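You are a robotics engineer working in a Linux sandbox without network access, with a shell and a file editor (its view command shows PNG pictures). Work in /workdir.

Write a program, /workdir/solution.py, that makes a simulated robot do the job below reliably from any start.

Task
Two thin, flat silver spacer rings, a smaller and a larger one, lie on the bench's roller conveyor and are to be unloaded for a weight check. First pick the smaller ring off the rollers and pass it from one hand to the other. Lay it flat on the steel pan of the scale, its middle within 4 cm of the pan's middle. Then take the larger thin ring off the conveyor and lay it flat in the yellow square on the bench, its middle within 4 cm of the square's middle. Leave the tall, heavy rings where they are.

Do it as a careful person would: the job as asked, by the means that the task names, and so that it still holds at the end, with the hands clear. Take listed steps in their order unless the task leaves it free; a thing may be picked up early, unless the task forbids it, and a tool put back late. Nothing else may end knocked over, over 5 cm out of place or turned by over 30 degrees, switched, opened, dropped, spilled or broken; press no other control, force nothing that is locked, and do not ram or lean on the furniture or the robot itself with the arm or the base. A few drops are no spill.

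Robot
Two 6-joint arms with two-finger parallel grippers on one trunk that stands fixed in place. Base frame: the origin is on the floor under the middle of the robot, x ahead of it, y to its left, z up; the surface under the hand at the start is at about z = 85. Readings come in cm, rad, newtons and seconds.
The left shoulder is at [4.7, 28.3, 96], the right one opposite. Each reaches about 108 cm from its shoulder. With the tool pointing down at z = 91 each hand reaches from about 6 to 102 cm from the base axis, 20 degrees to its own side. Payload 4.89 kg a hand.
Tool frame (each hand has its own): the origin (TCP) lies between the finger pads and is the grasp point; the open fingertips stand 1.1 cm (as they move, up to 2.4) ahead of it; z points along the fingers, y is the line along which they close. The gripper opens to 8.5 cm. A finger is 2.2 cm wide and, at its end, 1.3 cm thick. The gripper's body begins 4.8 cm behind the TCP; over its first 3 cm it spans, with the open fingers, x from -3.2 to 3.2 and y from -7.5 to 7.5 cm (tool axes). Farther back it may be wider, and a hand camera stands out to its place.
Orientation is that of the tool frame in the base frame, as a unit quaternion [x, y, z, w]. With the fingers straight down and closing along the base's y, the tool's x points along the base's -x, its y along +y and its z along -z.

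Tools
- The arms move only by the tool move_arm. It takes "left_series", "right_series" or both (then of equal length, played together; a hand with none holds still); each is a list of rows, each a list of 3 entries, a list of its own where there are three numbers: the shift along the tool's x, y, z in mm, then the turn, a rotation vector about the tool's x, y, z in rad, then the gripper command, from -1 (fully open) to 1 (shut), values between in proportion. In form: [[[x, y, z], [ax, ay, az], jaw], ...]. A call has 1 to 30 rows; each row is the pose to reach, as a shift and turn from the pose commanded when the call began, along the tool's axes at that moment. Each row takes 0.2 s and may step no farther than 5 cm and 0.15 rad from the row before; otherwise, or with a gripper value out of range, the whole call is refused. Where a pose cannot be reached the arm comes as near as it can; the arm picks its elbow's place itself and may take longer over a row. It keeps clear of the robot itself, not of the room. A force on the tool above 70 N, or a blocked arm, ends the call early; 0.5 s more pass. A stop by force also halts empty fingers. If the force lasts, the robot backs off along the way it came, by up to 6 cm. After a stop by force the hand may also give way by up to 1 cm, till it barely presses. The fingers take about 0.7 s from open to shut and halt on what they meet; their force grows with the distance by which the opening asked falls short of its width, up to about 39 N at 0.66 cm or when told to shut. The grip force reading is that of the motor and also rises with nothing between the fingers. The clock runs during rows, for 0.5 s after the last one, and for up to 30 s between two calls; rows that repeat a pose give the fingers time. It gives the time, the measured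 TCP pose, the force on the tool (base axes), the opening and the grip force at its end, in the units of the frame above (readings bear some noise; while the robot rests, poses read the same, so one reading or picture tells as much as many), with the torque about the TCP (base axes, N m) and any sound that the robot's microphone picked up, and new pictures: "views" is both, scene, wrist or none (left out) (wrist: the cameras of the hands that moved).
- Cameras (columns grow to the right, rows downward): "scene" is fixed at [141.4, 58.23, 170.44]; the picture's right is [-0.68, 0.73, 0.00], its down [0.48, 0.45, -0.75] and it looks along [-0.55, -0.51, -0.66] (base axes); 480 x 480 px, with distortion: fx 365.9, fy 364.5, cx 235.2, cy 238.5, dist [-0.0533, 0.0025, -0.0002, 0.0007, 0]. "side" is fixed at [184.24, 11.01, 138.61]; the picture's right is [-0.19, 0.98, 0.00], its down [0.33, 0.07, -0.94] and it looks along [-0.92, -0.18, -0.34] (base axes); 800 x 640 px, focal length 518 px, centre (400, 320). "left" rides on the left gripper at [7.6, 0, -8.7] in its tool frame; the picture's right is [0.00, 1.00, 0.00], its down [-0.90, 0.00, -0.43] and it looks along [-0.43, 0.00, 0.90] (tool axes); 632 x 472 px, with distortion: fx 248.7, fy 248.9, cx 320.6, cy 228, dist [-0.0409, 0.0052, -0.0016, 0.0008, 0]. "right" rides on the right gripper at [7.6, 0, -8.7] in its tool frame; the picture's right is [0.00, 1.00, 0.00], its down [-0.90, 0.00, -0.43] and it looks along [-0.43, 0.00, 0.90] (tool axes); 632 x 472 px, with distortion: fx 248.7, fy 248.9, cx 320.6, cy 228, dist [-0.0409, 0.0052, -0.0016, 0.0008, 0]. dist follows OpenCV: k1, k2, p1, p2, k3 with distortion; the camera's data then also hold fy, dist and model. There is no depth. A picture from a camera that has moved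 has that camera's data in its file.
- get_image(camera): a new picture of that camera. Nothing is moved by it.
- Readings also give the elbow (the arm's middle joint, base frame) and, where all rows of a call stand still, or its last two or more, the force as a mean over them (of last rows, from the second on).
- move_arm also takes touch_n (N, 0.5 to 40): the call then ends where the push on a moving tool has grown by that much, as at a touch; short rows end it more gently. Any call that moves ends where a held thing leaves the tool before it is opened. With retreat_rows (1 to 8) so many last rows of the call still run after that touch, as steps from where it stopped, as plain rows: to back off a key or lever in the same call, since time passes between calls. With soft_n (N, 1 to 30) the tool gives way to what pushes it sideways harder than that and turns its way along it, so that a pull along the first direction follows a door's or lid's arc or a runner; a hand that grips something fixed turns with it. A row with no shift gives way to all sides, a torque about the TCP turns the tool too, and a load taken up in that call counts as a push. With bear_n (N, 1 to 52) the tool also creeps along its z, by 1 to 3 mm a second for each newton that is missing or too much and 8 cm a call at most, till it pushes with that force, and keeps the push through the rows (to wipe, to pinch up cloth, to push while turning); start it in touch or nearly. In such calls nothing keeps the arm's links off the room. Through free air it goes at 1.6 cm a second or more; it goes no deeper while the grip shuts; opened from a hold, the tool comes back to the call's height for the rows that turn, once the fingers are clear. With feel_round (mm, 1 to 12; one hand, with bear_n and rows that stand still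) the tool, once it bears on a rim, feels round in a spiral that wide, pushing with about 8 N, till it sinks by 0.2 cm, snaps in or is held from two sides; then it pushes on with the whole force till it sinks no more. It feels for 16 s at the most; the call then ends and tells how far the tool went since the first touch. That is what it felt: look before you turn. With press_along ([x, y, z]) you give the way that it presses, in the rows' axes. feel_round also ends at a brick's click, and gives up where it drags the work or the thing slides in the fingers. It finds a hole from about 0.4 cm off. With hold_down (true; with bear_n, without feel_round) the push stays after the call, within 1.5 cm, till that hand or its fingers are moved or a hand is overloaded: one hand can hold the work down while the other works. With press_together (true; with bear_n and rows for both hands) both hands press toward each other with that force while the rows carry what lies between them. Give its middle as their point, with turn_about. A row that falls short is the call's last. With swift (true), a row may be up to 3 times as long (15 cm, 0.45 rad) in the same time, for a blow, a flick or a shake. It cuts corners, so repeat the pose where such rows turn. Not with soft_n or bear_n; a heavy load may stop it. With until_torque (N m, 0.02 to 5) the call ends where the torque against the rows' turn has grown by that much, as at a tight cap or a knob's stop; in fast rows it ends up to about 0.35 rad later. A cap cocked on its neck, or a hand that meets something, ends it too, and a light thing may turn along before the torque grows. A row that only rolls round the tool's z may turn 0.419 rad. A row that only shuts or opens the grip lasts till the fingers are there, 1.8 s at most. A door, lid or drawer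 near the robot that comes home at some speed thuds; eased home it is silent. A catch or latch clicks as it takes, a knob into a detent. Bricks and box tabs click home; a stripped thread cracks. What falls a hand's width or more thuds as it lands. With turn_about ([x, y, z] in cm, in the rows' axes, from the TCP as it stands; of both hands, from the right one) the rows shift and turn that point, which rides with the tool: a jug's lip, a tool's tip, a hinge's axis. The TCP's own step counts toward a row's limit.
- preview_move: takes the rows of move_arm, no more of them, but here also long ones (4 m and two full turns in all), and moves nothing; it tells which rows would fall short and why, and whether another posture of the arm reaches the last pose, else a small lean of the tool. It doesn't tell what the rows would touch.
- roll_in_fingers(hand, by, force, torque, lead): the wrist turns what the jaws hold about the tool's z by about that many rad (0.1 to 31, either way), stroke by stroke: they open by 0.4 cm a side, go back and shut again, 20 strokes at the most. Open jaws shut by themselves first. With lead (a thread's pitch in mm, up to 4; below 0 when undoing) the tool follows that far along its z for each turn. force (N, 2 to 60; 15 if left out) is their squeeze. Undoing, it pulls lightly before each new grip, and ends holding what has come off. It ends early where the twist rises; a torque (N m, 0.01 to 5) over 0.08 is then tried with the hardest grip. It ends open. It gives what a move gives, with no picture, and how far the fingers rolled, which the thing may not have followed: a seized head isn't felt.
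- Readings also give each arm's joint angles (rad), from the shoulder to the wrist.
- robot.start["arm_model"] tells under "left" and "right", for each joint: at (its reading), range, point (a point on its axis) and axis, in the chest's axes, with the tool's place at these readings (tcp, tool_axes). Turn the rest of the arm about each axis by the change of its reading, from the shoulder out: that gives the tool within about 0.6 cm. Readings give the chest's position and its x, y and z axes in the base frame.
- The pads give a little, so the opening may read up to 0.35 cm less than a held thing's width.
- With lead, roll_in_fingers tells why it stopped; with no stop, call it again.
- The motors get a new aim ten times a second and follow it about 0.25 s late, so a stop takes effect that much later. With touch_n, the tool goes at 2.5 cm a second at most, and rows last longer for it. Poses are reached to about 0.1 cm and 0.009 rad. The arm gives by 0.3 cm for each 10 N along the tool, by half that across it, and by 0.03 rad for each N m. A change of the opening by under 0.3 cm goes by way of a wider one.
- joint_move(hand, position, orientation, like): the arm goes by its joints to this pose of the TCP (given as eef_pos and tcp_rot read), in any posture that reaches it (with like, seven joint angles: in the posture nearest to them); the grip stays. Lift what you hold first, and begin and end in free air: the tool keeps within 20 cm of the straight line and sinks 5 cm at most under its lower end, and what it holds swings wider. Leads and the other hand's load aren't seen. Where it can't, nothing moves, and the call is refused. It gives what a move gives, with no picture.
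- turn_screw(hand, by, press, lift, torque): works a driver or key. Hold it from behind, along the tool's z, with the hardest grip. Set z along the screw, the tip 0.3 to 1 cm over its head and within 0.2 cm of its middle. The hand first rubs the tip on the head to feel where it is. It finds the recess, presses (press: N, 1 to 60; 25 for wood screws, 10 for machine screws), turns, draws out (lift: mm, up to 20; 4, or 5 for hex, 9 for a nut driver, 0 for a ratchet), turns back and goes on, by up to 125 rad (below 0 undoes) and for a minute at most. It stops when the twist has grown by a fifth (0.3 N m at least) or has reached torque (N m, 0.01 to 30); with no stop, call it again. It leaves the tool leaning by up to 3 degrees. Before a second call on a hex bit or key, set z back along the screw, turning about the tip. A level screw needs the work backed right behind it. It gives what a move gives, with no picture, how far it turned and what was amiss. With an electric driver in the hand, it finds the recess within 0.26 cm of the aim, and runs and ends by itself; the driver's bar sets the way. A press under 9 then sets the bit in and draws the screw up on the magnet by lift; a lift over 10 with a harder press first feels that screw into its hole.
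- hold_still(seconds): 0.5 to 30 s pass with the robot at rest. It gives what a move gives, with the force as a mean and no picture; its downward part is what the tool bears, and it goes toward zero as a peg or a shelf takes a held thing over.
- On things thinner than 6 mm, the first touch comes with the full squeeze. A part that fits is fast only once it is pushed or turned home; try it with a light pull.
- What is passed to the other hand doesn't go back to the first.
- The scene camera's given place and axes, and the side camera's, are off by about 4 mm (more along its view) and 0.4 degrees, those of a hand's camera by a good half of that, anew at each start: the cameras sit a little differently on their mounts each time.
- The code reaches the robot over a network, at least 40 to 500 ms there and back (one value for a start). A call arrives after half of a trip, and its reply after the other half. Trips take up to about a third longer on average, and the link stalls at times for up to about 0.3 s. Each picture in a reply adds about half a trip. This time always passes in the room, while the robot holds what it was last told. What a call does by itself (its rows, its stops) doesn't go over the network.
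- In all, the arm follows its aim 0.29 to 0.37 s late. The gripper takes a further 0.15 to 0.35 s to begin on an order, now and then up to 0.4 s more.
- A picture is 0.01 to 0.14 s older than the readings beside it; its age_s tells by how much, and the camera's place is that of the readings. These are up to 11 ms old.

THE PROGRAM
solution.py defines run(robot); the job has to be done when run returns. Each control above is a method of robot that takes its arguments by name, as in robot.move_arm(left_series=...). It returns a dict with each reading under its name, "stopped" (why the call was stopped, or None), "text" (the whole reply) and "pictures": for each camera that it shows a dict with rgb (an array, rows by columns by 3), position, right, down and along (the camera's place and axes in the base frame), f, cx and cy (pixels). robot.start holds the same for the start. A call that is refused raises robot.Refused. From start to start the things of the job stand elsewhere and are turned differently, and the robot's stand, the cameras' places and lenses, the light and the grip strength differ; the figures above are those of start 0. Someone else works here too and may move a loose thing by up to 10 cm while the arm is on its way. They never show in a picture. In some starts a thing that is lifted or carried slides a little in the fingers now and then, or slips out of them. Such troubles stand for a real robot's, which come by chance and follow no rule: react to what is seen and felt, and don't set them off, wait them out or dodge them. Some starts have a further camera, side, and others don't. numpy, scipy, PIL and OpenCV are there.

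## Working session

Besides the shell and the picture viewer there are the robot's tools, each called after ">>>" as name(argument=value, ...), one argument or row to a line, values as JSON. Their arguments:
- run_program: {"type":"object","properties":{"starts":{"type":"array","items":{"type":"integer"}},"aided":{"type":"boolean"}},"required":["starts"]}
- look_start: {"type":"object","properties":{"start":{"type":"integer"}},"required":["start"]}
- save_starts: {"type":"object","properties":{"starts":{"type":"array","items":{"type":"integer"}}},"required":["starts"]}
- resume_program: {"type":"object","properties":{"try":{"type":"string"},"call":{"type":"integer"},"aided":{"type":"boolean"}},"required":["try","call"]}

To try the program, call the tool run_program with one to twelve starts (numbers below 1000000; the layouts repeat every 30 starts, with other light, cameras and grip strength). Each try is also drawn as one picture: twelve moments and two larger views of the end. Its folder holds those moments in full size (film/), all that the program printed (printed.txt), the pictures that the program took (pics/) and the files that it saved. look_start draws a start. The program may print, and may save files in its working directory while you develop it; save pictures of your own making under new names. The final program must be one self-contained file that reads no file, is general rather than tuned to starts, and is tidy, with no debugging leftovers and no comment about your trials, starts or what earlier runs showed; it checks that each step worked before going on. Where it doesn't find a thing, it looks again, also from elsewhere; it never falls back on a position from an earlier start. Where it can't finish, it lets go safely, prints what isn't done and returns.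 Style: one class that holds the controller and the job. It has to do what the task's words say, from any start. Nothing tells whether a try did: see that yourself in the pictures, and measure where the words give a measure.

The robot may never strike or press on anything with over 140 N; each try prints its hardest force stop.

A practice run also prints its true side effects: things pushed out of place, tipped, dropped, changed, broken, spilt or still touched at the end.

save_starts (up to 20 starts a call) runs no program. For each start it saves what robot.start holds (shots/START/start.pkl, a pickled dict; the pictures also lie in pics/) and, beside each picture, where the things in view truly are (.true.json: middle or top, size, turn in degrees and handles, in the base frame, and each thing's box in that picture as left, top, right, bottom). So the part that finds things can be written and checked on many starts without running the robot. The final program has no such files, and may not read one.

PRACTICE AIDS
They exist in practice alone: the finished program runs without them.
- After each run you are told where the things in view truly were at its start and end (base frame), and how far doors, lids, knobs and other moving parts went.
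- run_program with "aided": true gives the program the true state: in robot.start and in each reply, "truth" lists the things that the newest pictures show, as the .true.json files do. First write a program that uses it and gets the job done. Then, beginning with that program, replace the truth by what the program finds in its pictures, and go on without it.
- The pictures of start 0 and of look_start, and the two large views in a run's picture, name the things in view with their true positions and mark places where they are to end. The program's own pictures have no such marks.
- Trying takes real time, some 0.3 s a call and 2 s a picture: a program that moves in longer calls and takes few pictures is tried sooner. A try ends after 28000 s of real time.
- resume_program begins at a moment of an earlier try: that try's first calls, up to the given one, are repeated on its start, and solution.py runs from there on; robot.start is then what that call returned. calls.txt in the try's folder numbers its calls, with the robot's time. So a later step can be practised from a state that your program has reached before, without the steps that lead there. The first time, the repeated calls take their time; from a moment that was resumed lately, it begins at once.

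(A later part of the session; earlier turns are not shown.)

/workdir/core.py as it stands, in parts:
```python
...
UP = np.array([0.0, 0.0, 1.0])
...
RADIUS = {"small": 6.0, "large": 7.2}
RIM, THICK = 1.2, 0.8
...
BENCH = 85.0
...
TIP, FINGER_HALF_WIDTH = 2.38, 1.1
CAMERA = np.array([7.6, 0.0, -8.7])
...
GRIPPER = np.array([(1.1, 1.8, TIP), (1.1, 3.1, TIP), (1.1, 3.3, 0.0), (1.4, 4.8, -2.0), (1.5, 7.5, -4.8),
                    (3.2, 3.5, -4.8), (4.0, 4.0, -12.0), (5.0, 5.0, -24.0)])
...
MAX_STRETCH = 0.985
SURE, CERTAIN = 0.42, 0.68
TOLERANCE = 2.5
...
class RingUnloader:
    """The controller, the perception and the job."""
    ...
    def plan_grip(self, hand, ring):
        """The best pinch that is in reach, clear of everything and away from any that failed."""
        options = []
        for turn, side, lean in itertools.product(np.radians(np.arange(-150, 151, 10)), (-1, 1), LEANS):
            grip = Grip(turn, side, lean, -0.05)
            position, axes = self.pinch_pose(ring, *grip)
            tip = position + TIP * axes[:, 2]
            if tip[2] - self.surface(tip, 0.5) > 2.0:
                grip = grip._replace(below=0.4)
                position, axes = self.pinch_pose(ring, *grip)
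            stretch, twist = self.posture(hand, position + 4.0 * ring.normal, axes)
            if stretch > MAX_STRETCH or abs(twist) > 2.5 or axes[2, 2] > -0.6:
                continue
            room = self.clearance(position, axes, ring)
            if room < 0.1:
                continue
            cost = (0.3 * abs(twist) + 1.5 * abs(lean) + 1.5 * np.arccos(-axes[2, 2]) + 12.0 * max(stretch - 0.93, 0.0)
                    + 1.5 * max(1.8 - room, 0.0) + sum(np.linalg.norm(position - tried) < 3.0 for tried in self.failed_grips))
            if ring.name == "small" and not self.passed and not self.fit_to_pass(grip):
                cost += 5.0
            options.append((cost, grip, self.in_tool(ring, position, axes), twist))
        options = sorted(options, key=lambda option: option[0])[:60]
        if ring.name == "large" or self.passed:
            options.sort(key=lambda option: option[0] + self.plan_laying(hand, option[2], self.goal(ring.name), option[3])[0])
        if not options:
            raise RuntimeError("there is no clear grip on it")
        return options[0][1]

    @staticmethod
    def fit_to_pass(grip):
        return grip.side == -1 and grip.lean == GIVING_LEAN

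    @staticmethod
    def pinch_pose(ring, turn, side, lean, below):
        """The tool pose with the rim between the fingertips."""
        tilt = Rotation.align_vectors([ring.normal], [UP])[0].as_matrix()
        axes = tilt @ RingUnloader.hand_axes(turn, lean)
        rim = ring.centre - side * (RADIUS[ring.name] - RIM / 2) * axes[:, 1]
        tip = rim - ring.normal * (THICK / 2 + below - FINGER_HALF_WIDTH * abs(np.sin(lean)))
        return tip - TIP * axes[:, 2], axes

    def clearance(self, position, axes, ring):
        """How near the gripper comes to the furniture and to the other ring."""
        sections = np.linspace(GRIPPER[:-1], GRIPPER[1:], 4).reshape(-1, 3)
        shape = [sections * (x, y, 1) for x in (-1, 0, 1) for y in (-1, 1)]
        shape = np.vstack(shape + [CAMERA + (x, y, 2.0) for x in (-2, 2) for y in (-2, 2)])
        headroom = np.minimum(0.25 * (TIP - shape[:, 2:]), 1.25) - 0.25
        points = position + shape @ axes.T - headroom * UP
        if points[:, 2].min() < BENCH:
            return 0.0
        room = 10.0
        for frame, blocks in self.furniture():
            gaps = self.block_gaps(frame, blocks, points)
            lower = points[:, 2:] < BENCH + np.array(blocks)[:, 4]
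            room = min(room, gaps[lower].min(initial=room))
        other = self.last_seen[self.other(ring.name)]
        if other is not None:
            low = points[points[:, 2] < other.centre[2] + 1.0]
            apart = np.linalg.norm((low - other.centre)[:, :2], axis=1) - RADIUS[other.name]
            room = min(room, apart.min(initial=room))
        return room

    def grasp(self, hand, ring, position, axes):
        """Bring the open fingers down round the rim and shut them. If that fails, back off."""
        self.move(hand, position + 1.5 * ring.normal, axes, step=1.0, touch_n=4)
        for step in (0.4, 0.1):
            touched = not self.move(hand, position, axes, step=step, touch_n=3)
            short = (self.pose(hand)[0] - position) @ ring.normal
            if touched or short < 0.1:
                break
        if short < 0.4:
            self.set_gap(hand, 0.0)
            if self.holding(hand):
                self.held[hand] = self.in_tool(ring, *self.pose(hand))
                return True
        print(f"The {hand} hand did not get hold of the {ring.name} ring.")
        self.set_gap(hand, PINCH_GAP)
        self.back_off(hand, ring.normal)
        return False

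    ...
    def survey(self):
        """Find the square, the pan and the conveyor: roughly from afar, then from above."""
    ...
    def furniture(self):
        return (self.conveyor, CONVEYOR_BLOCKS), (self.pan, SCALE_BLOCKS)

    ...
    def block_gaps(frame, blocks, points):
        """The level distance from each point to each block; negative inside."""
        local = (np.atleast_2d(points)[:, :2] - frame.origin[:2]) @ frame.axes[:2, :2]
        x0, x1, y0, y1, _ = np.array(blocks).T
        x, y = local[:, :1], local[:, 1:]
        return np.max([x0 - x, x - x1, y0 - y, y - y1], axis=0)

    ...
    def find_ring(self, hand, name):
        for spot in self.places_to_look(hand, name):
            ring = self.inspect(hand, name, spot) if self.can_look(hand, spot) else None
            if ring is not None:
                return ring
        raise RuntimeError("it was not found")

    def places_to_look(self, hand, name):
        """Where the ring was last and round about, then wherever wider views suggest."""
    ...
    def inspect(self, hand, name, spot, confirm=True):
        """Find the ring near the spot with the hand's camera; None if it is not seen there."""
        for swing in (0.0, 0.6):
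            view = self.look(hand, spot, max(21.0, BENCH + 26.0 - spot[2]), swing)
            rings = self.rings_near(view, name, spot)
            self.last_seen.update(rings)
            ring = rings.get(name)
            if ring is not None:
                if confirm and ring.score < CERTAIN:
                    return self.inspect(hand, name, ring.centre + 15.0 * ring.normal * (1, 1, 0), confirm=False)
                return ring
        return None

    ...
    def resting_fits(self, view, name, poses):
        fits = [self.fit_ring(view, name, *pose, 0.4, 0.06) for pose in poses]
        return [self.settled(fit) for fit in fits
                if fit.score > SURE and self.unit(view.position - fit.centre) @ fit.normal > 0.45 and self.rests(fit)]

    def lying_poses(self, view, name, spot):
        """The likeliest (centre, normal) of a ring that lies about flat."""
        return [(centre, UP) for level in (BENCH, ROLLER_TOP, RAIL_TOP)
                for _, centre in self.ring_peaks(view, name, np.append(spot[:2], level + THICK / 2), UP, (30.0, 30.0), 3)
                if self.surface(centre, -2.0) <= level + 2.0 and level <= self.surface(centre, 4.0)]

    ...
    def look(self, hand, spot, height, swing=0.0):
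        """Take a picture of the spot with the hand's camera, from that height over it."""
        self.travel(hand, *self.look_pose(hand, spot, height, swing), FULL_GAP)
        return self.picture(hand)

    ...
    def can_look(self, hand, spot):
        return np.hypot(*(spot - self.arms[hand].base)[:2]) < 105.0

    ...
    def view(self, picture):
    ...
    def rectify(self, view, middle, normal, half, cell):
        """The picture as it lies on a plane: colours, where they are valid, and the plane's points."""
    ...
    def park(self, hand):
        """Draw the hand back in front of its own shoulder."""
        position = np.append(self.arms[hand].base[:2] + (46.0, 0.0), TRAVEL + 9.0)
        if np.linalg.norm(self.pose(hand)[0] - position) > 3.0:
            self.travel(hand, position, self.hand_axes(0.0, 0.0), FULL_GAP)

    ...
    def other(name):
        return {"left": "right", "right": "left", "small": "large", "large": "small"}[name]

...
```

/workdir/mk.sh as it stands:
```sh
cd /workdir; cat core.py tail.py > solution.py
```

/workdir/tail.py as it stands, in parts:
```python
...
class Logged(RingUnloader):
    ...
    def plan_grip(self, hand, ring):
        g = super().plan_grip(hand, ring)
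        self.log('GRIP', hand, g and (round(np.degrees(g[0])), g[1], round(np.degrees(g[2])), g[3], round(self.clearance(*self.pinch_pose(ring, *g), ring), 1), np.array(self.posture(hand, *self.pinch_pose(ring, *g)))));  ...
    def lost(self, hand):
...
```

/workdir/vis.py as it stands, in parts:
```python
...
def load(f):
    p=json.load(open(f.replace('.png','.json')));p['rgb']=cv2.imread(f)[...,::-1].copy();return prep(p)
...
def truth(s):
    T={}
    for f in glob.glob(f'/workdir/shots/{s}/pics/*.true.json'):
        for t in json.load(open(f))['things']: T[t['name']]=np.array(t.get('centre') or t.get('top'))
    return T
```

View /workdir/shots/0/pics/000_side.png

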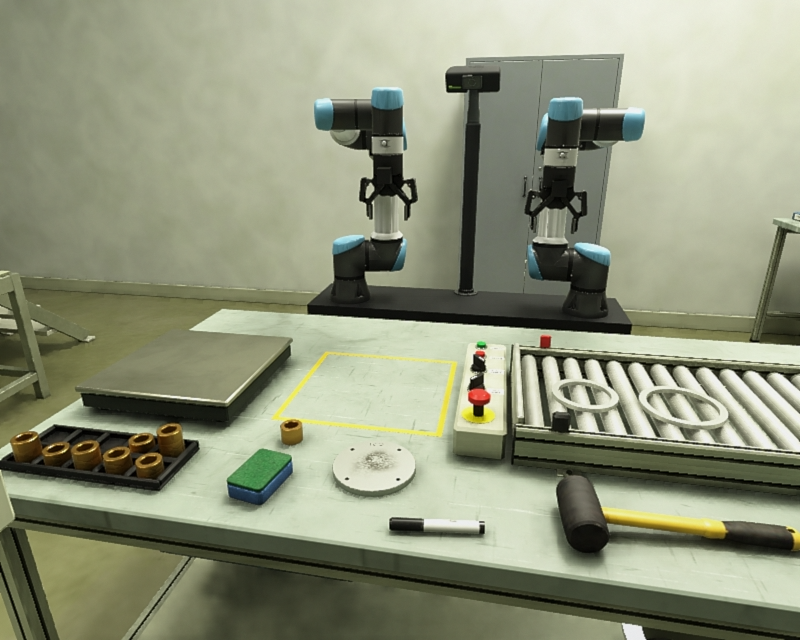

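```bash
cd /workdir && cp core.py core_v5.py && python3 - <<'E'
s=open('core.py').read()
def rep(a,b):
    global s
    assert s.count(a)==1,(s.count(a),a)
    s=s.replace(a,b)
rep('''            room = self.clearance(position, axes, ring)
            if room < 0.1:
                continue
            cost = (0.3 * abs(twist) + 1.5 * abs(lean) + 1.5 * np.arccos(-axes[2, 2]) + 12.0 * max(stretch - 0.93, 0.0)
                    + 1.5 * max(1.8 - room, 0.0) + sum(np.linalg.norm(position - tried) < 3.0 for tried in self.failed_grips))
''','''            outline = self.gripper_outline(position, axes)
            room = self.room_to_furniture(outline)
            if room < 0.1:
                continue
            room = min(room, self.room_to_ring(outline, self.last_seen[self.other(ring.name)]))
            cost = (0.3 * abs(twist) + 1.5 * abs(lean) + 1.5 * np.arccos(-axes[2, 2]) + 12.0 * max(stretch - 0.93, 0.0)
                    + 1.5 * max(1.8 - room, 0.0) + 6.0 * (room < 0.1)
                    + sum(np.linalg.norm(position - tried) < 3.0 for tried in self.failed_grips))
''')
a=s.index('    def clearance(self'); b=s.index('    def grasp(self')
s=s[:a]+'''    @staticmethod
    def gripper_outline(position, axes):
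        """Points on the gripper and its camera, lowered by the headroom that they need."""
        sections = np.linspace(GRIPPER[:-1], GRIPPER[1:], 4).reshape(-1, 3)
        shape = [sections * (x, y, 1) for x in (-1, 0, 1) for y in (-1, 1)]
        shape = np.vstack(shape + [CAMERA + (x, y, 2.0) for x in (-2, 2) for y in (-2, 2)])
        headroom = np.minimum(0.25 * (TIP - shape[:, 2:]), 1.25) - 0.25
        return position + shape @ axes.T - headroom * UP

    def room_to_furniture(self, points):
        room = 10.0 if points[:, 2].min() >= BENCH else 0.0
        for frame, blocks in self.furniture():
            lower = points[:, 2:] < BENCH + np.array(blocks)[:, 4]
            room = self.block_gaps(frame, blocks, points)[lower].min(initial=room)
        return room

    @staticmethod
    def room_to_ring(points, ring):
        if ring is None:
            return np.inf
        low = points[points[:, 2] < ring.centre[2] + 1.0]
        from_middle = np.linalg.norm((low - ring.centre)[:, :2], axis=1)
        return (np.abs(from_middle - RADIUS[ring.name] + RIM / 2) - RIM / 2).min(initial=np.inf)

'''+s[b:]
rep('''            self.last_seen.update(rings)
            ring = rings.get(name)
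''','''            self.last_seen.update({key: fit for key, fit in rings.items() if key == name or fit.score > CERTAIN})
            ring = rings.get(name)
''')
open('core.py','w').write(s)
t=open('tail.py').read()
t=t.replace("round(self.clearance(*self.pinch_pose(ring, *g), ring), 1)","round(float(self.room_to_furniture(self.gripper_outline(*self.pinch_pose(ring, *g)))), 1), round(float(self.room_to_ring(self.gripper_outline(*self.pinch_pose(ring, *g)), self.last_seen[self.other(ring.name)])), 1)")
open('tail.py','w').write(t)
E
cat > exp4.py <<'E'

def run(robot):
    J = Logged(robot); J.f = open('log.txt', 'w')
    J.survey()
    sq = J.square.origin
    import pickle; data = []
    for hand, spot in (('right', sq + (29, 3, 0)), ('right', sq + (15, 0, 0)), ('right', sq+(29, -25, 0)), ('left', sq + (5, 80, 6)), ('left', sq + (5, 96, 6)), ('left', sq + (-20, 90, 0))):
        J.park(J.other(hand))
        v = J.look(hand, spot, max(21.0, BENCH + 26.0 - spot[2]))
        for name in RADIUS:
            fits = J.resting_fits(v, name, J.lying_poses(v, name, spot))
            print(hand, spot, name, [(f.centre, round(float(f.score), 2)) for f in fits])
        data.append(dict(view={**vars(v), 'rgb': v.rgb.astype(np.uint8), 'edges': None}, spot=spot, frames=(J.square, J.pan, J.conveyor)))
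    pickle.dump(data, open('data.pkl', 'wb'), protocol=4)
E
cat core.py tail.py exp4.py > solution.py
cat runs/01*/log.txt | grep near | grep -o 's [01]\.[0-9]* ERR \[[^]]*\]' | python3 -c "
import sys,re,numpy as np
T=[];F=[]
for l in sys.stdin:
    s=float(l.split()[1]);e=np.array(re.findall(r'-?\d+\.?\d*',l.split('ERR')[1]),float)
    (T if np.linalg.norm(e)<1.5 else F).append(s)
print(len(T),np.percentile(T,[0,1,5,25,50]),sorted(F))"
```

```text
154 [0.5    0.55   0.686  0.8325 0.955 ] [0.43, 0.43, 0.43, 0.44, 0.45, 0.45, 0.49, 0.49, 0.49, 0.49, 0.49, 0.49, 0.5, 0.5, 0.5, 0.5, 0.5, 0.51, 0.56]
```

>>> run_program(
  starts=[4,13],
  aided=true,
)

```text
start 4: the program ran to its end; ended at 53 s after 18 calls; force stops 0; side effects: none; picture: runs/015_start4/film.png
truly, at the start (base frame, cm): small spacer ring middle [83.6, 28.4, 91.4], turned 85.0 degrees; scale pan top [84.5, -48.5, 91.0], turned -90.0 degrees; large spacer ring middle [85.0, 48.0, 91.4], turned -48.0 degrees; yellow square top [79.0, -9.0, 85.0], turned -90.0 degrees; track start button middle [66.0, 13.7, 91.7], slid to -0.0 (shut 0.0, open 0.4); track stop button middle [71.5, 13.7, 91.7], slid to -0.0 (shut 0.0, open 0.4); track direction switch middle [78.5, 13.7, 92.3], turned to 0.0 degrees (shut 0.0, open 70.0); thirty-third bench conveyor roller middle [84.0, 29.1, 89.4], turned to -0.0 degrees (shut 0.0, open 360.0); thirty-fourth bench conveyor roller middle [84.0, 24.5, 89.4], turned to 0.0 degrees (shut 0.0, open 360.0); thirty-second bench conveyor roller middle [84.0, 33.7, 89.4], turned to -0.0 degrees (shut 0.0, open 360.0); thirty-first bench conveyor roller middle [84.0, 38.2, 89.4], turned to -0.0 degrees (shut 0.0, open 360.0); track power switch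 middle [87.5, 13.7, 92.3], turned to 70.0 degrees (shut 0.0, open 70.0); thirtieth bench conveyor roller middle [84.0, 42.8, 89.4], turned to -0.0 degrees (shut 0.0, open 360.0); twenty-ninth bench conveyor roller middle [84.0, 47.4, 89.4], turned to -0.0 degrees (shut 0.0, open 360.0); twenty-eighth bench conveyor roller middle [84.0, 52.0, 89.4], turned to 0.0 degrees (shut 0.0, open 360.0); track emergency switch middle [97.0, 14.5, 93.9], slid to 0.0 (shut 0.0, open 0.8)
truly, at the end (base frame, cm): small spacer ring middle [83.6, 28.4, 91.4], turned 85.0 degrees; scale pan top [84.5, -48.5, 91.0], turned -90.0 degrees; large spacer ring middle [85.0, 48.0, 91.4], turned -48.0 degrees; yellow square top [79.0, -9.0, 85.0], turned -90.0 degrees; twenty-second bench conveyor roller middle [84.0, 79.4, 89.4], turned to 0.0 degrees (shut 0.0, open 360.0); twenty-first bench conveyor roller middle [84.0, 84.0, 89.4], turned to 0.0 degrees (shut 0.0, open 360.0); twenty-third bench conveyor roller middle [84.0, 74.8, 89.4], turned to 0.0 degrees (shut 0.0, open 360.0); twentieth bench conveyor roller middle [84.0, 88.6, 89.4], turned to 0.0 degrees (shut 0.0, open 360.0); twenty-fourth bench conveyor roller middle [84.0, 70.3, 89.4], turned to 0.0 degrees (shut 0.0, open 360.0); nineteenth bench conveyor roller middle [84.0, 93.1, 89.4], turned to -15.4 degrees (shut 0.0, open 360.0); tare button middle [65.7, -56.0, 89.2], slid to -0.0 (shut 0.0, open 0.2); twenty-fifth bench conveyor roller middle [84.0, 65.7, 89.4], turned to 0.0 degrees (shut 0.0, open 360.0); eighteenth bench conveyor roller middle [84.0, 97.7, 89.4], turned to -16.4 degrees (shut 0.0, open 360.0); metal ring middle [84.1, 103.3, 98.5], turned -72.0 degrees; twenty-sixth bench conveyor roller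 middle [84.0, 61.1, 89.4], turned to 0.0 degrees (shut 0.0, open 360.0); seventeenth bench conveyor roller middle [84.0, 102.3, 89.4], turned to -29.1 degrees (shut 0.0, open 360.0)
truly, parts that move: track start button slides from 0 (shut) to 4 (open) mm: -0 at the start, -0 to -0 on the way, -0 at the end; track stop button slides from 0 (shut) to 4 (open) mm: -0 at the start, -0 to -0 on the way, -0 at the end; track direction switch turns from 0 (shut) to 70 (open) degrees: 0 at the start, 0 to 0 on the way, 0 at the end; thirty-third bench conveyor roller turns from 0 (shut) to 360 (open) degrees: -0 at the start, -0 to -0 on the way, -0 at the end; thirty-fourth bench conveyor roller turns from 0 (shut) to 360 (open) degrees: 0 at the start, 0 to 0 on the way, 0 at the end; thirty-second bench conveyor roller turns from 0 (shut) to 360 (open) degrees: -0 at the start, -0 to -0 on the way, -0 at the end; thirty-first bench conveyor roller turns from 0 (shut) to 360 (open) degrees: -0 at the start, -0 to -0 on the way, -0 at the end; track power switch turns from 0 (shut) to 70 (open) degrees: 70 at the start, 70 to 70 on the way, 70 at the end
right [108.4  -6.2  85. ] small []
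right [108.4  -6.2  85. ] large []
right [94.4 -9.2 85. ] small []
right [94.4 -9.2 85. ] large [(array([107.  ,  -1.8 ,  85.88]), 0.47)]
right [108.4 -34.2  85. ] small []
right [108.4 -34.2  85. ] large []
left [84.4 70.8 91. ] small []
left [84.4 70.8 91. ] large [(array([84.37, 48.2 , 92.45]), 0.46)]
left [84.4 86.8 91. ] small []
left [84.4 86.8 91. ] large []
left [59.4 80.8 85. ] small []
left [59.4 80.8 85. ] large []

start 13: the program ran to its end; ended at 58 s after 18 calls; force stops 0; side effects: none; picture: runs/015_start13/film.png
truly, at the start (base frame, cm): small spacer ring middle [89.3, 35.5, 91.4], turned 63.0 degrees; scale pan top [84.5, -43.5, 91.0], turned -90.0 degrees; large spacer ring middle [85.4, 57.7, 91.4], turned -100.0 degrees; yellow square top [79.0, -4.0, 85.0], turned -90.0 degrees
truly, at the end (base frame, cm): small spacer ring middle [89.3, 35.5, 91.4], turned 63.0 degrees; scale pan top [84.5, -43.5, 91.0], turned -90.0 degrees; large spacer ring middle [85.4, 57.7, 91.4], turned -100.0 degrees; yellow square top [79.0, -4.0, 85.0], turned -90.0 degrees; twenty-second bench conveyor roller middle [84.0, 84.4, 89.4], turned to 0.0 degrees (shut 0.0, open 360.0); twenty-first bench conveyor roller middle [84.0, 89.0, 89.4], turned to 0.0 degrees (shut 0.0, open 360.0); tare button middle [65.7, -51.0, 89.2], slid to -0.0 (shut 0.0, open 0.2); twenty-third bench conveyor roller middle [84.0, 79.8, 89.4], turned to 0.0 degrees (shut 0.0, open 360.0); twentieth bench conveyor roller middle [84.0, 93.6, 89.4], turned to 0.0 degrees (shut 0.0, open 360.0); twenty-fourth bench conveyor roller middle [84.0, 75.3, 89.4], turned to 0.0 degrees (shut 0.0, open 360.0); nineteenth bench conveyor roller middle [84.0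, 98.1, 89.4], turned to -18.3 degrees (shut 0.0, open 360.0); twenty-fifth bench conveyor roller middle [84.0, 70.7, 89.4], turned to 0.0 degrees (shut 0.0, open 360.0); eighteenth bench conveyor roller middle [84.0, 102.7, 89.4], turned to -20.5 degrees (shut 0.0, open 360.0); metal ring middle [84.1, 108.3, 98.5], turned -72.0 degrees; twenty-sixth bench conveyor roller middle [84.0, 66.1, 89.4], turned to 0.0 degrees (shut 0.0, open 360.0); seventeenth bench conveyor roller middle [84.0, 107.3, 89.4], turned to -27.4 degrees (shut 0.0, open 360.0)
truly, parts that move: track direction switch turns from 0 (shut) to 70 (open) degrees: 0 at the start, 0 to 0 on the way, 0 at the end; track stop button slides from 0 (shut) to 4 (open) mm: -0 at the start, -0 to -0 on the way, -0 at the end; track start button slides from 0 (shut) to 4 (open) mm: -0 at the start, -0 to -0 on the way, -0 at the end; track power switch turns from 0 (shut) to 70 (open) degrees: 70 at the start, 70 to 70 on the way, 70 at the end; track emergency switch slides from 0 (shut) to 8 (open) mm: 0 at the start, 0 to 0 on the way, 0 at the end; tare button slides from 0 (shut) to 2 (open) mm: -0 at the start, -0 to -0 on the way, -0 at the end; thirty-first bench conveyor roller turns from 0 (shut) to 360 (open) degrees: -0 at the start, -0 to -0 on the way, -0 at the end; thirty-second bench conveyor roller turns from 0 (shut) to 360 (open) degrees: -0 at the start, -0 to -0 on the way, -0 at the end
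right [108.  -1.  85.] small []
right [108.  -1.  85.] large []
right [94. -4. 85.] small []
right [94. -4. 85.] large []
right [108. -29.  85.] small []
right [108. -29.  85.] large []
left [84. 76. 91.] small []
left [84. 76. 91.] large [(array([85.7 , 57.52, 91.4 ]), 0.51)]
left [84. 92. 91.] small []
left [84. 92. 91.] large []
left [59. 86. 85.] small []
left [59. 86. 85.] large []
```

```bash
cd /workdir && python3 - <<'E'
s=open('core.py').read()
def rep(a,b):
    global s
    assert s.count(a)==1,(s.count(a),a)
    s=s.replace(a,b)
rep('''        for spot in self.places_to_look(hand, name):
            ring = self.inspect(hand, name, spot) if self.can_look(hand, spot) else None
            if ring is not None:
                return ring
        raise RuntimeError("it was not found")
''','''        """Search till the ring is seen plainly; failing that, take the best sighting."""
        sightings = []
        for spot in self.places_to_look(hand, name):
            ring = self.inspect(hand, name, spot) if self.can_look(hand, spot) else None
            if ring is not None:
                sightings.append(ring)
                if ring.score > LIKELY:
                    break
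        if not sightings:
            raise RuntimeError("it was not found")
        self.last_seen[name] = max(sightings, key=lambda ring: ring.score)
        return self.last_seen[name]
''')
rep('SURE, CERTAIN = 0.42, 0.68','# How well an outline has to match the picture to be taken for a ring.\nPOSSIBLE, LIKELY, CERTAIN = 0.42, 0.58, 0.68')
s=s.replace('SURE','POSSIBLE')
rep("if seen.score < 1.3 * POSSIBLE:","if seen.score < LIKELY:")
open('core.py','w').write(s)
E
grep -n "POSSIBLE\|LIKELY\|CERTAIN" core.py
python3 - <<'E'
import sys; sys.path.insert(0,'/workdir')
import os; os.chdir('/workdir')
import pickle,numpy as np,cv2,core
from types import SimpleNamespace as NS
from vis import truth
out=[]
for s in range(30):
    T=truth(s)
    if abs(T['yellow square'][0]-74)<1: out.append(s)
print(out)
s=out[0]
st=pickle.load(open(f'shots/{s}/start.pkl','rb'));T=truth(s);print(T['yellow square'])
J=core.RingUnloader(NS(start=st))
ims=[]
for n in ('scene','left'):
    v=J.view(st['pictures'][n])
    rgb,valid,pts=J.rectify(v,np.array([70.,10,85]),core.UP,(50,90),0.3)
    im=np.ascontiguousarray(rgb.astype(np.uint8))
    for x in (30,40,50):
        c=int((x-20)/0.3); cv2.line(im,(c,0),(c,20),(255,0,0),1); cv2.putText(im,str(x),(c-8,32),0,0.4,(255,0,0)); cv2.line(im,(c,300),(c,420),(255,0,0),1)
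    ims.append(im)
cv2.imwrite('v/bench_edge.png',np.hstack(ims)[...,::-1])
E
```

```text
65:POSSIBLE, LIKELY, CERTAIN = 0.42, 0.58, 0.68
179:        if seen.score < 0.8 * POSSIBLE or np.linalg.norm(seen.centre - ring.centre) > 1.5:
298:        if seen.score < LIKELY:
300:        if seen.score < 0.7 * POSSIBLE:
566:                if ring.score > LIKELY:
612:            self.last_seen.update({key: fit for key, fit in rings.items() if key == name or fit.score > CERTAIN})
615:                if confirm and ring.score < CERTAIN:
623:        if not any(fit.name == wanted and fit.flat and fit.score > CERTAIN for fit in fits):
635:                if fit.score > POSSIBLE and self.unit(view.position - fit.centre) @ fit.normal > 0.45 and self.rests(fit)]
[3, 7, 8, 9, 12, 16, 18, 19, 24]
[ 74. -14.  85.]
```

View /workdir/v/bench_edge.png

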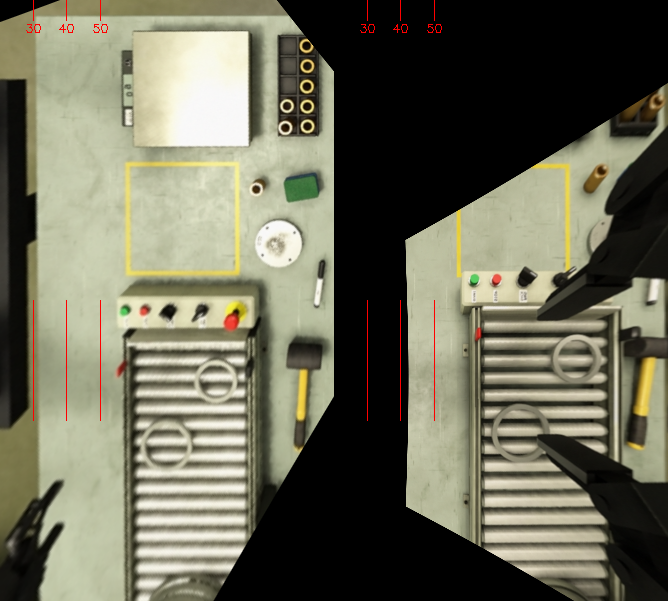

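```bash
cd /workdir && sh mk.sh && python3 -c "import solution"
```

```text
(no output)
```

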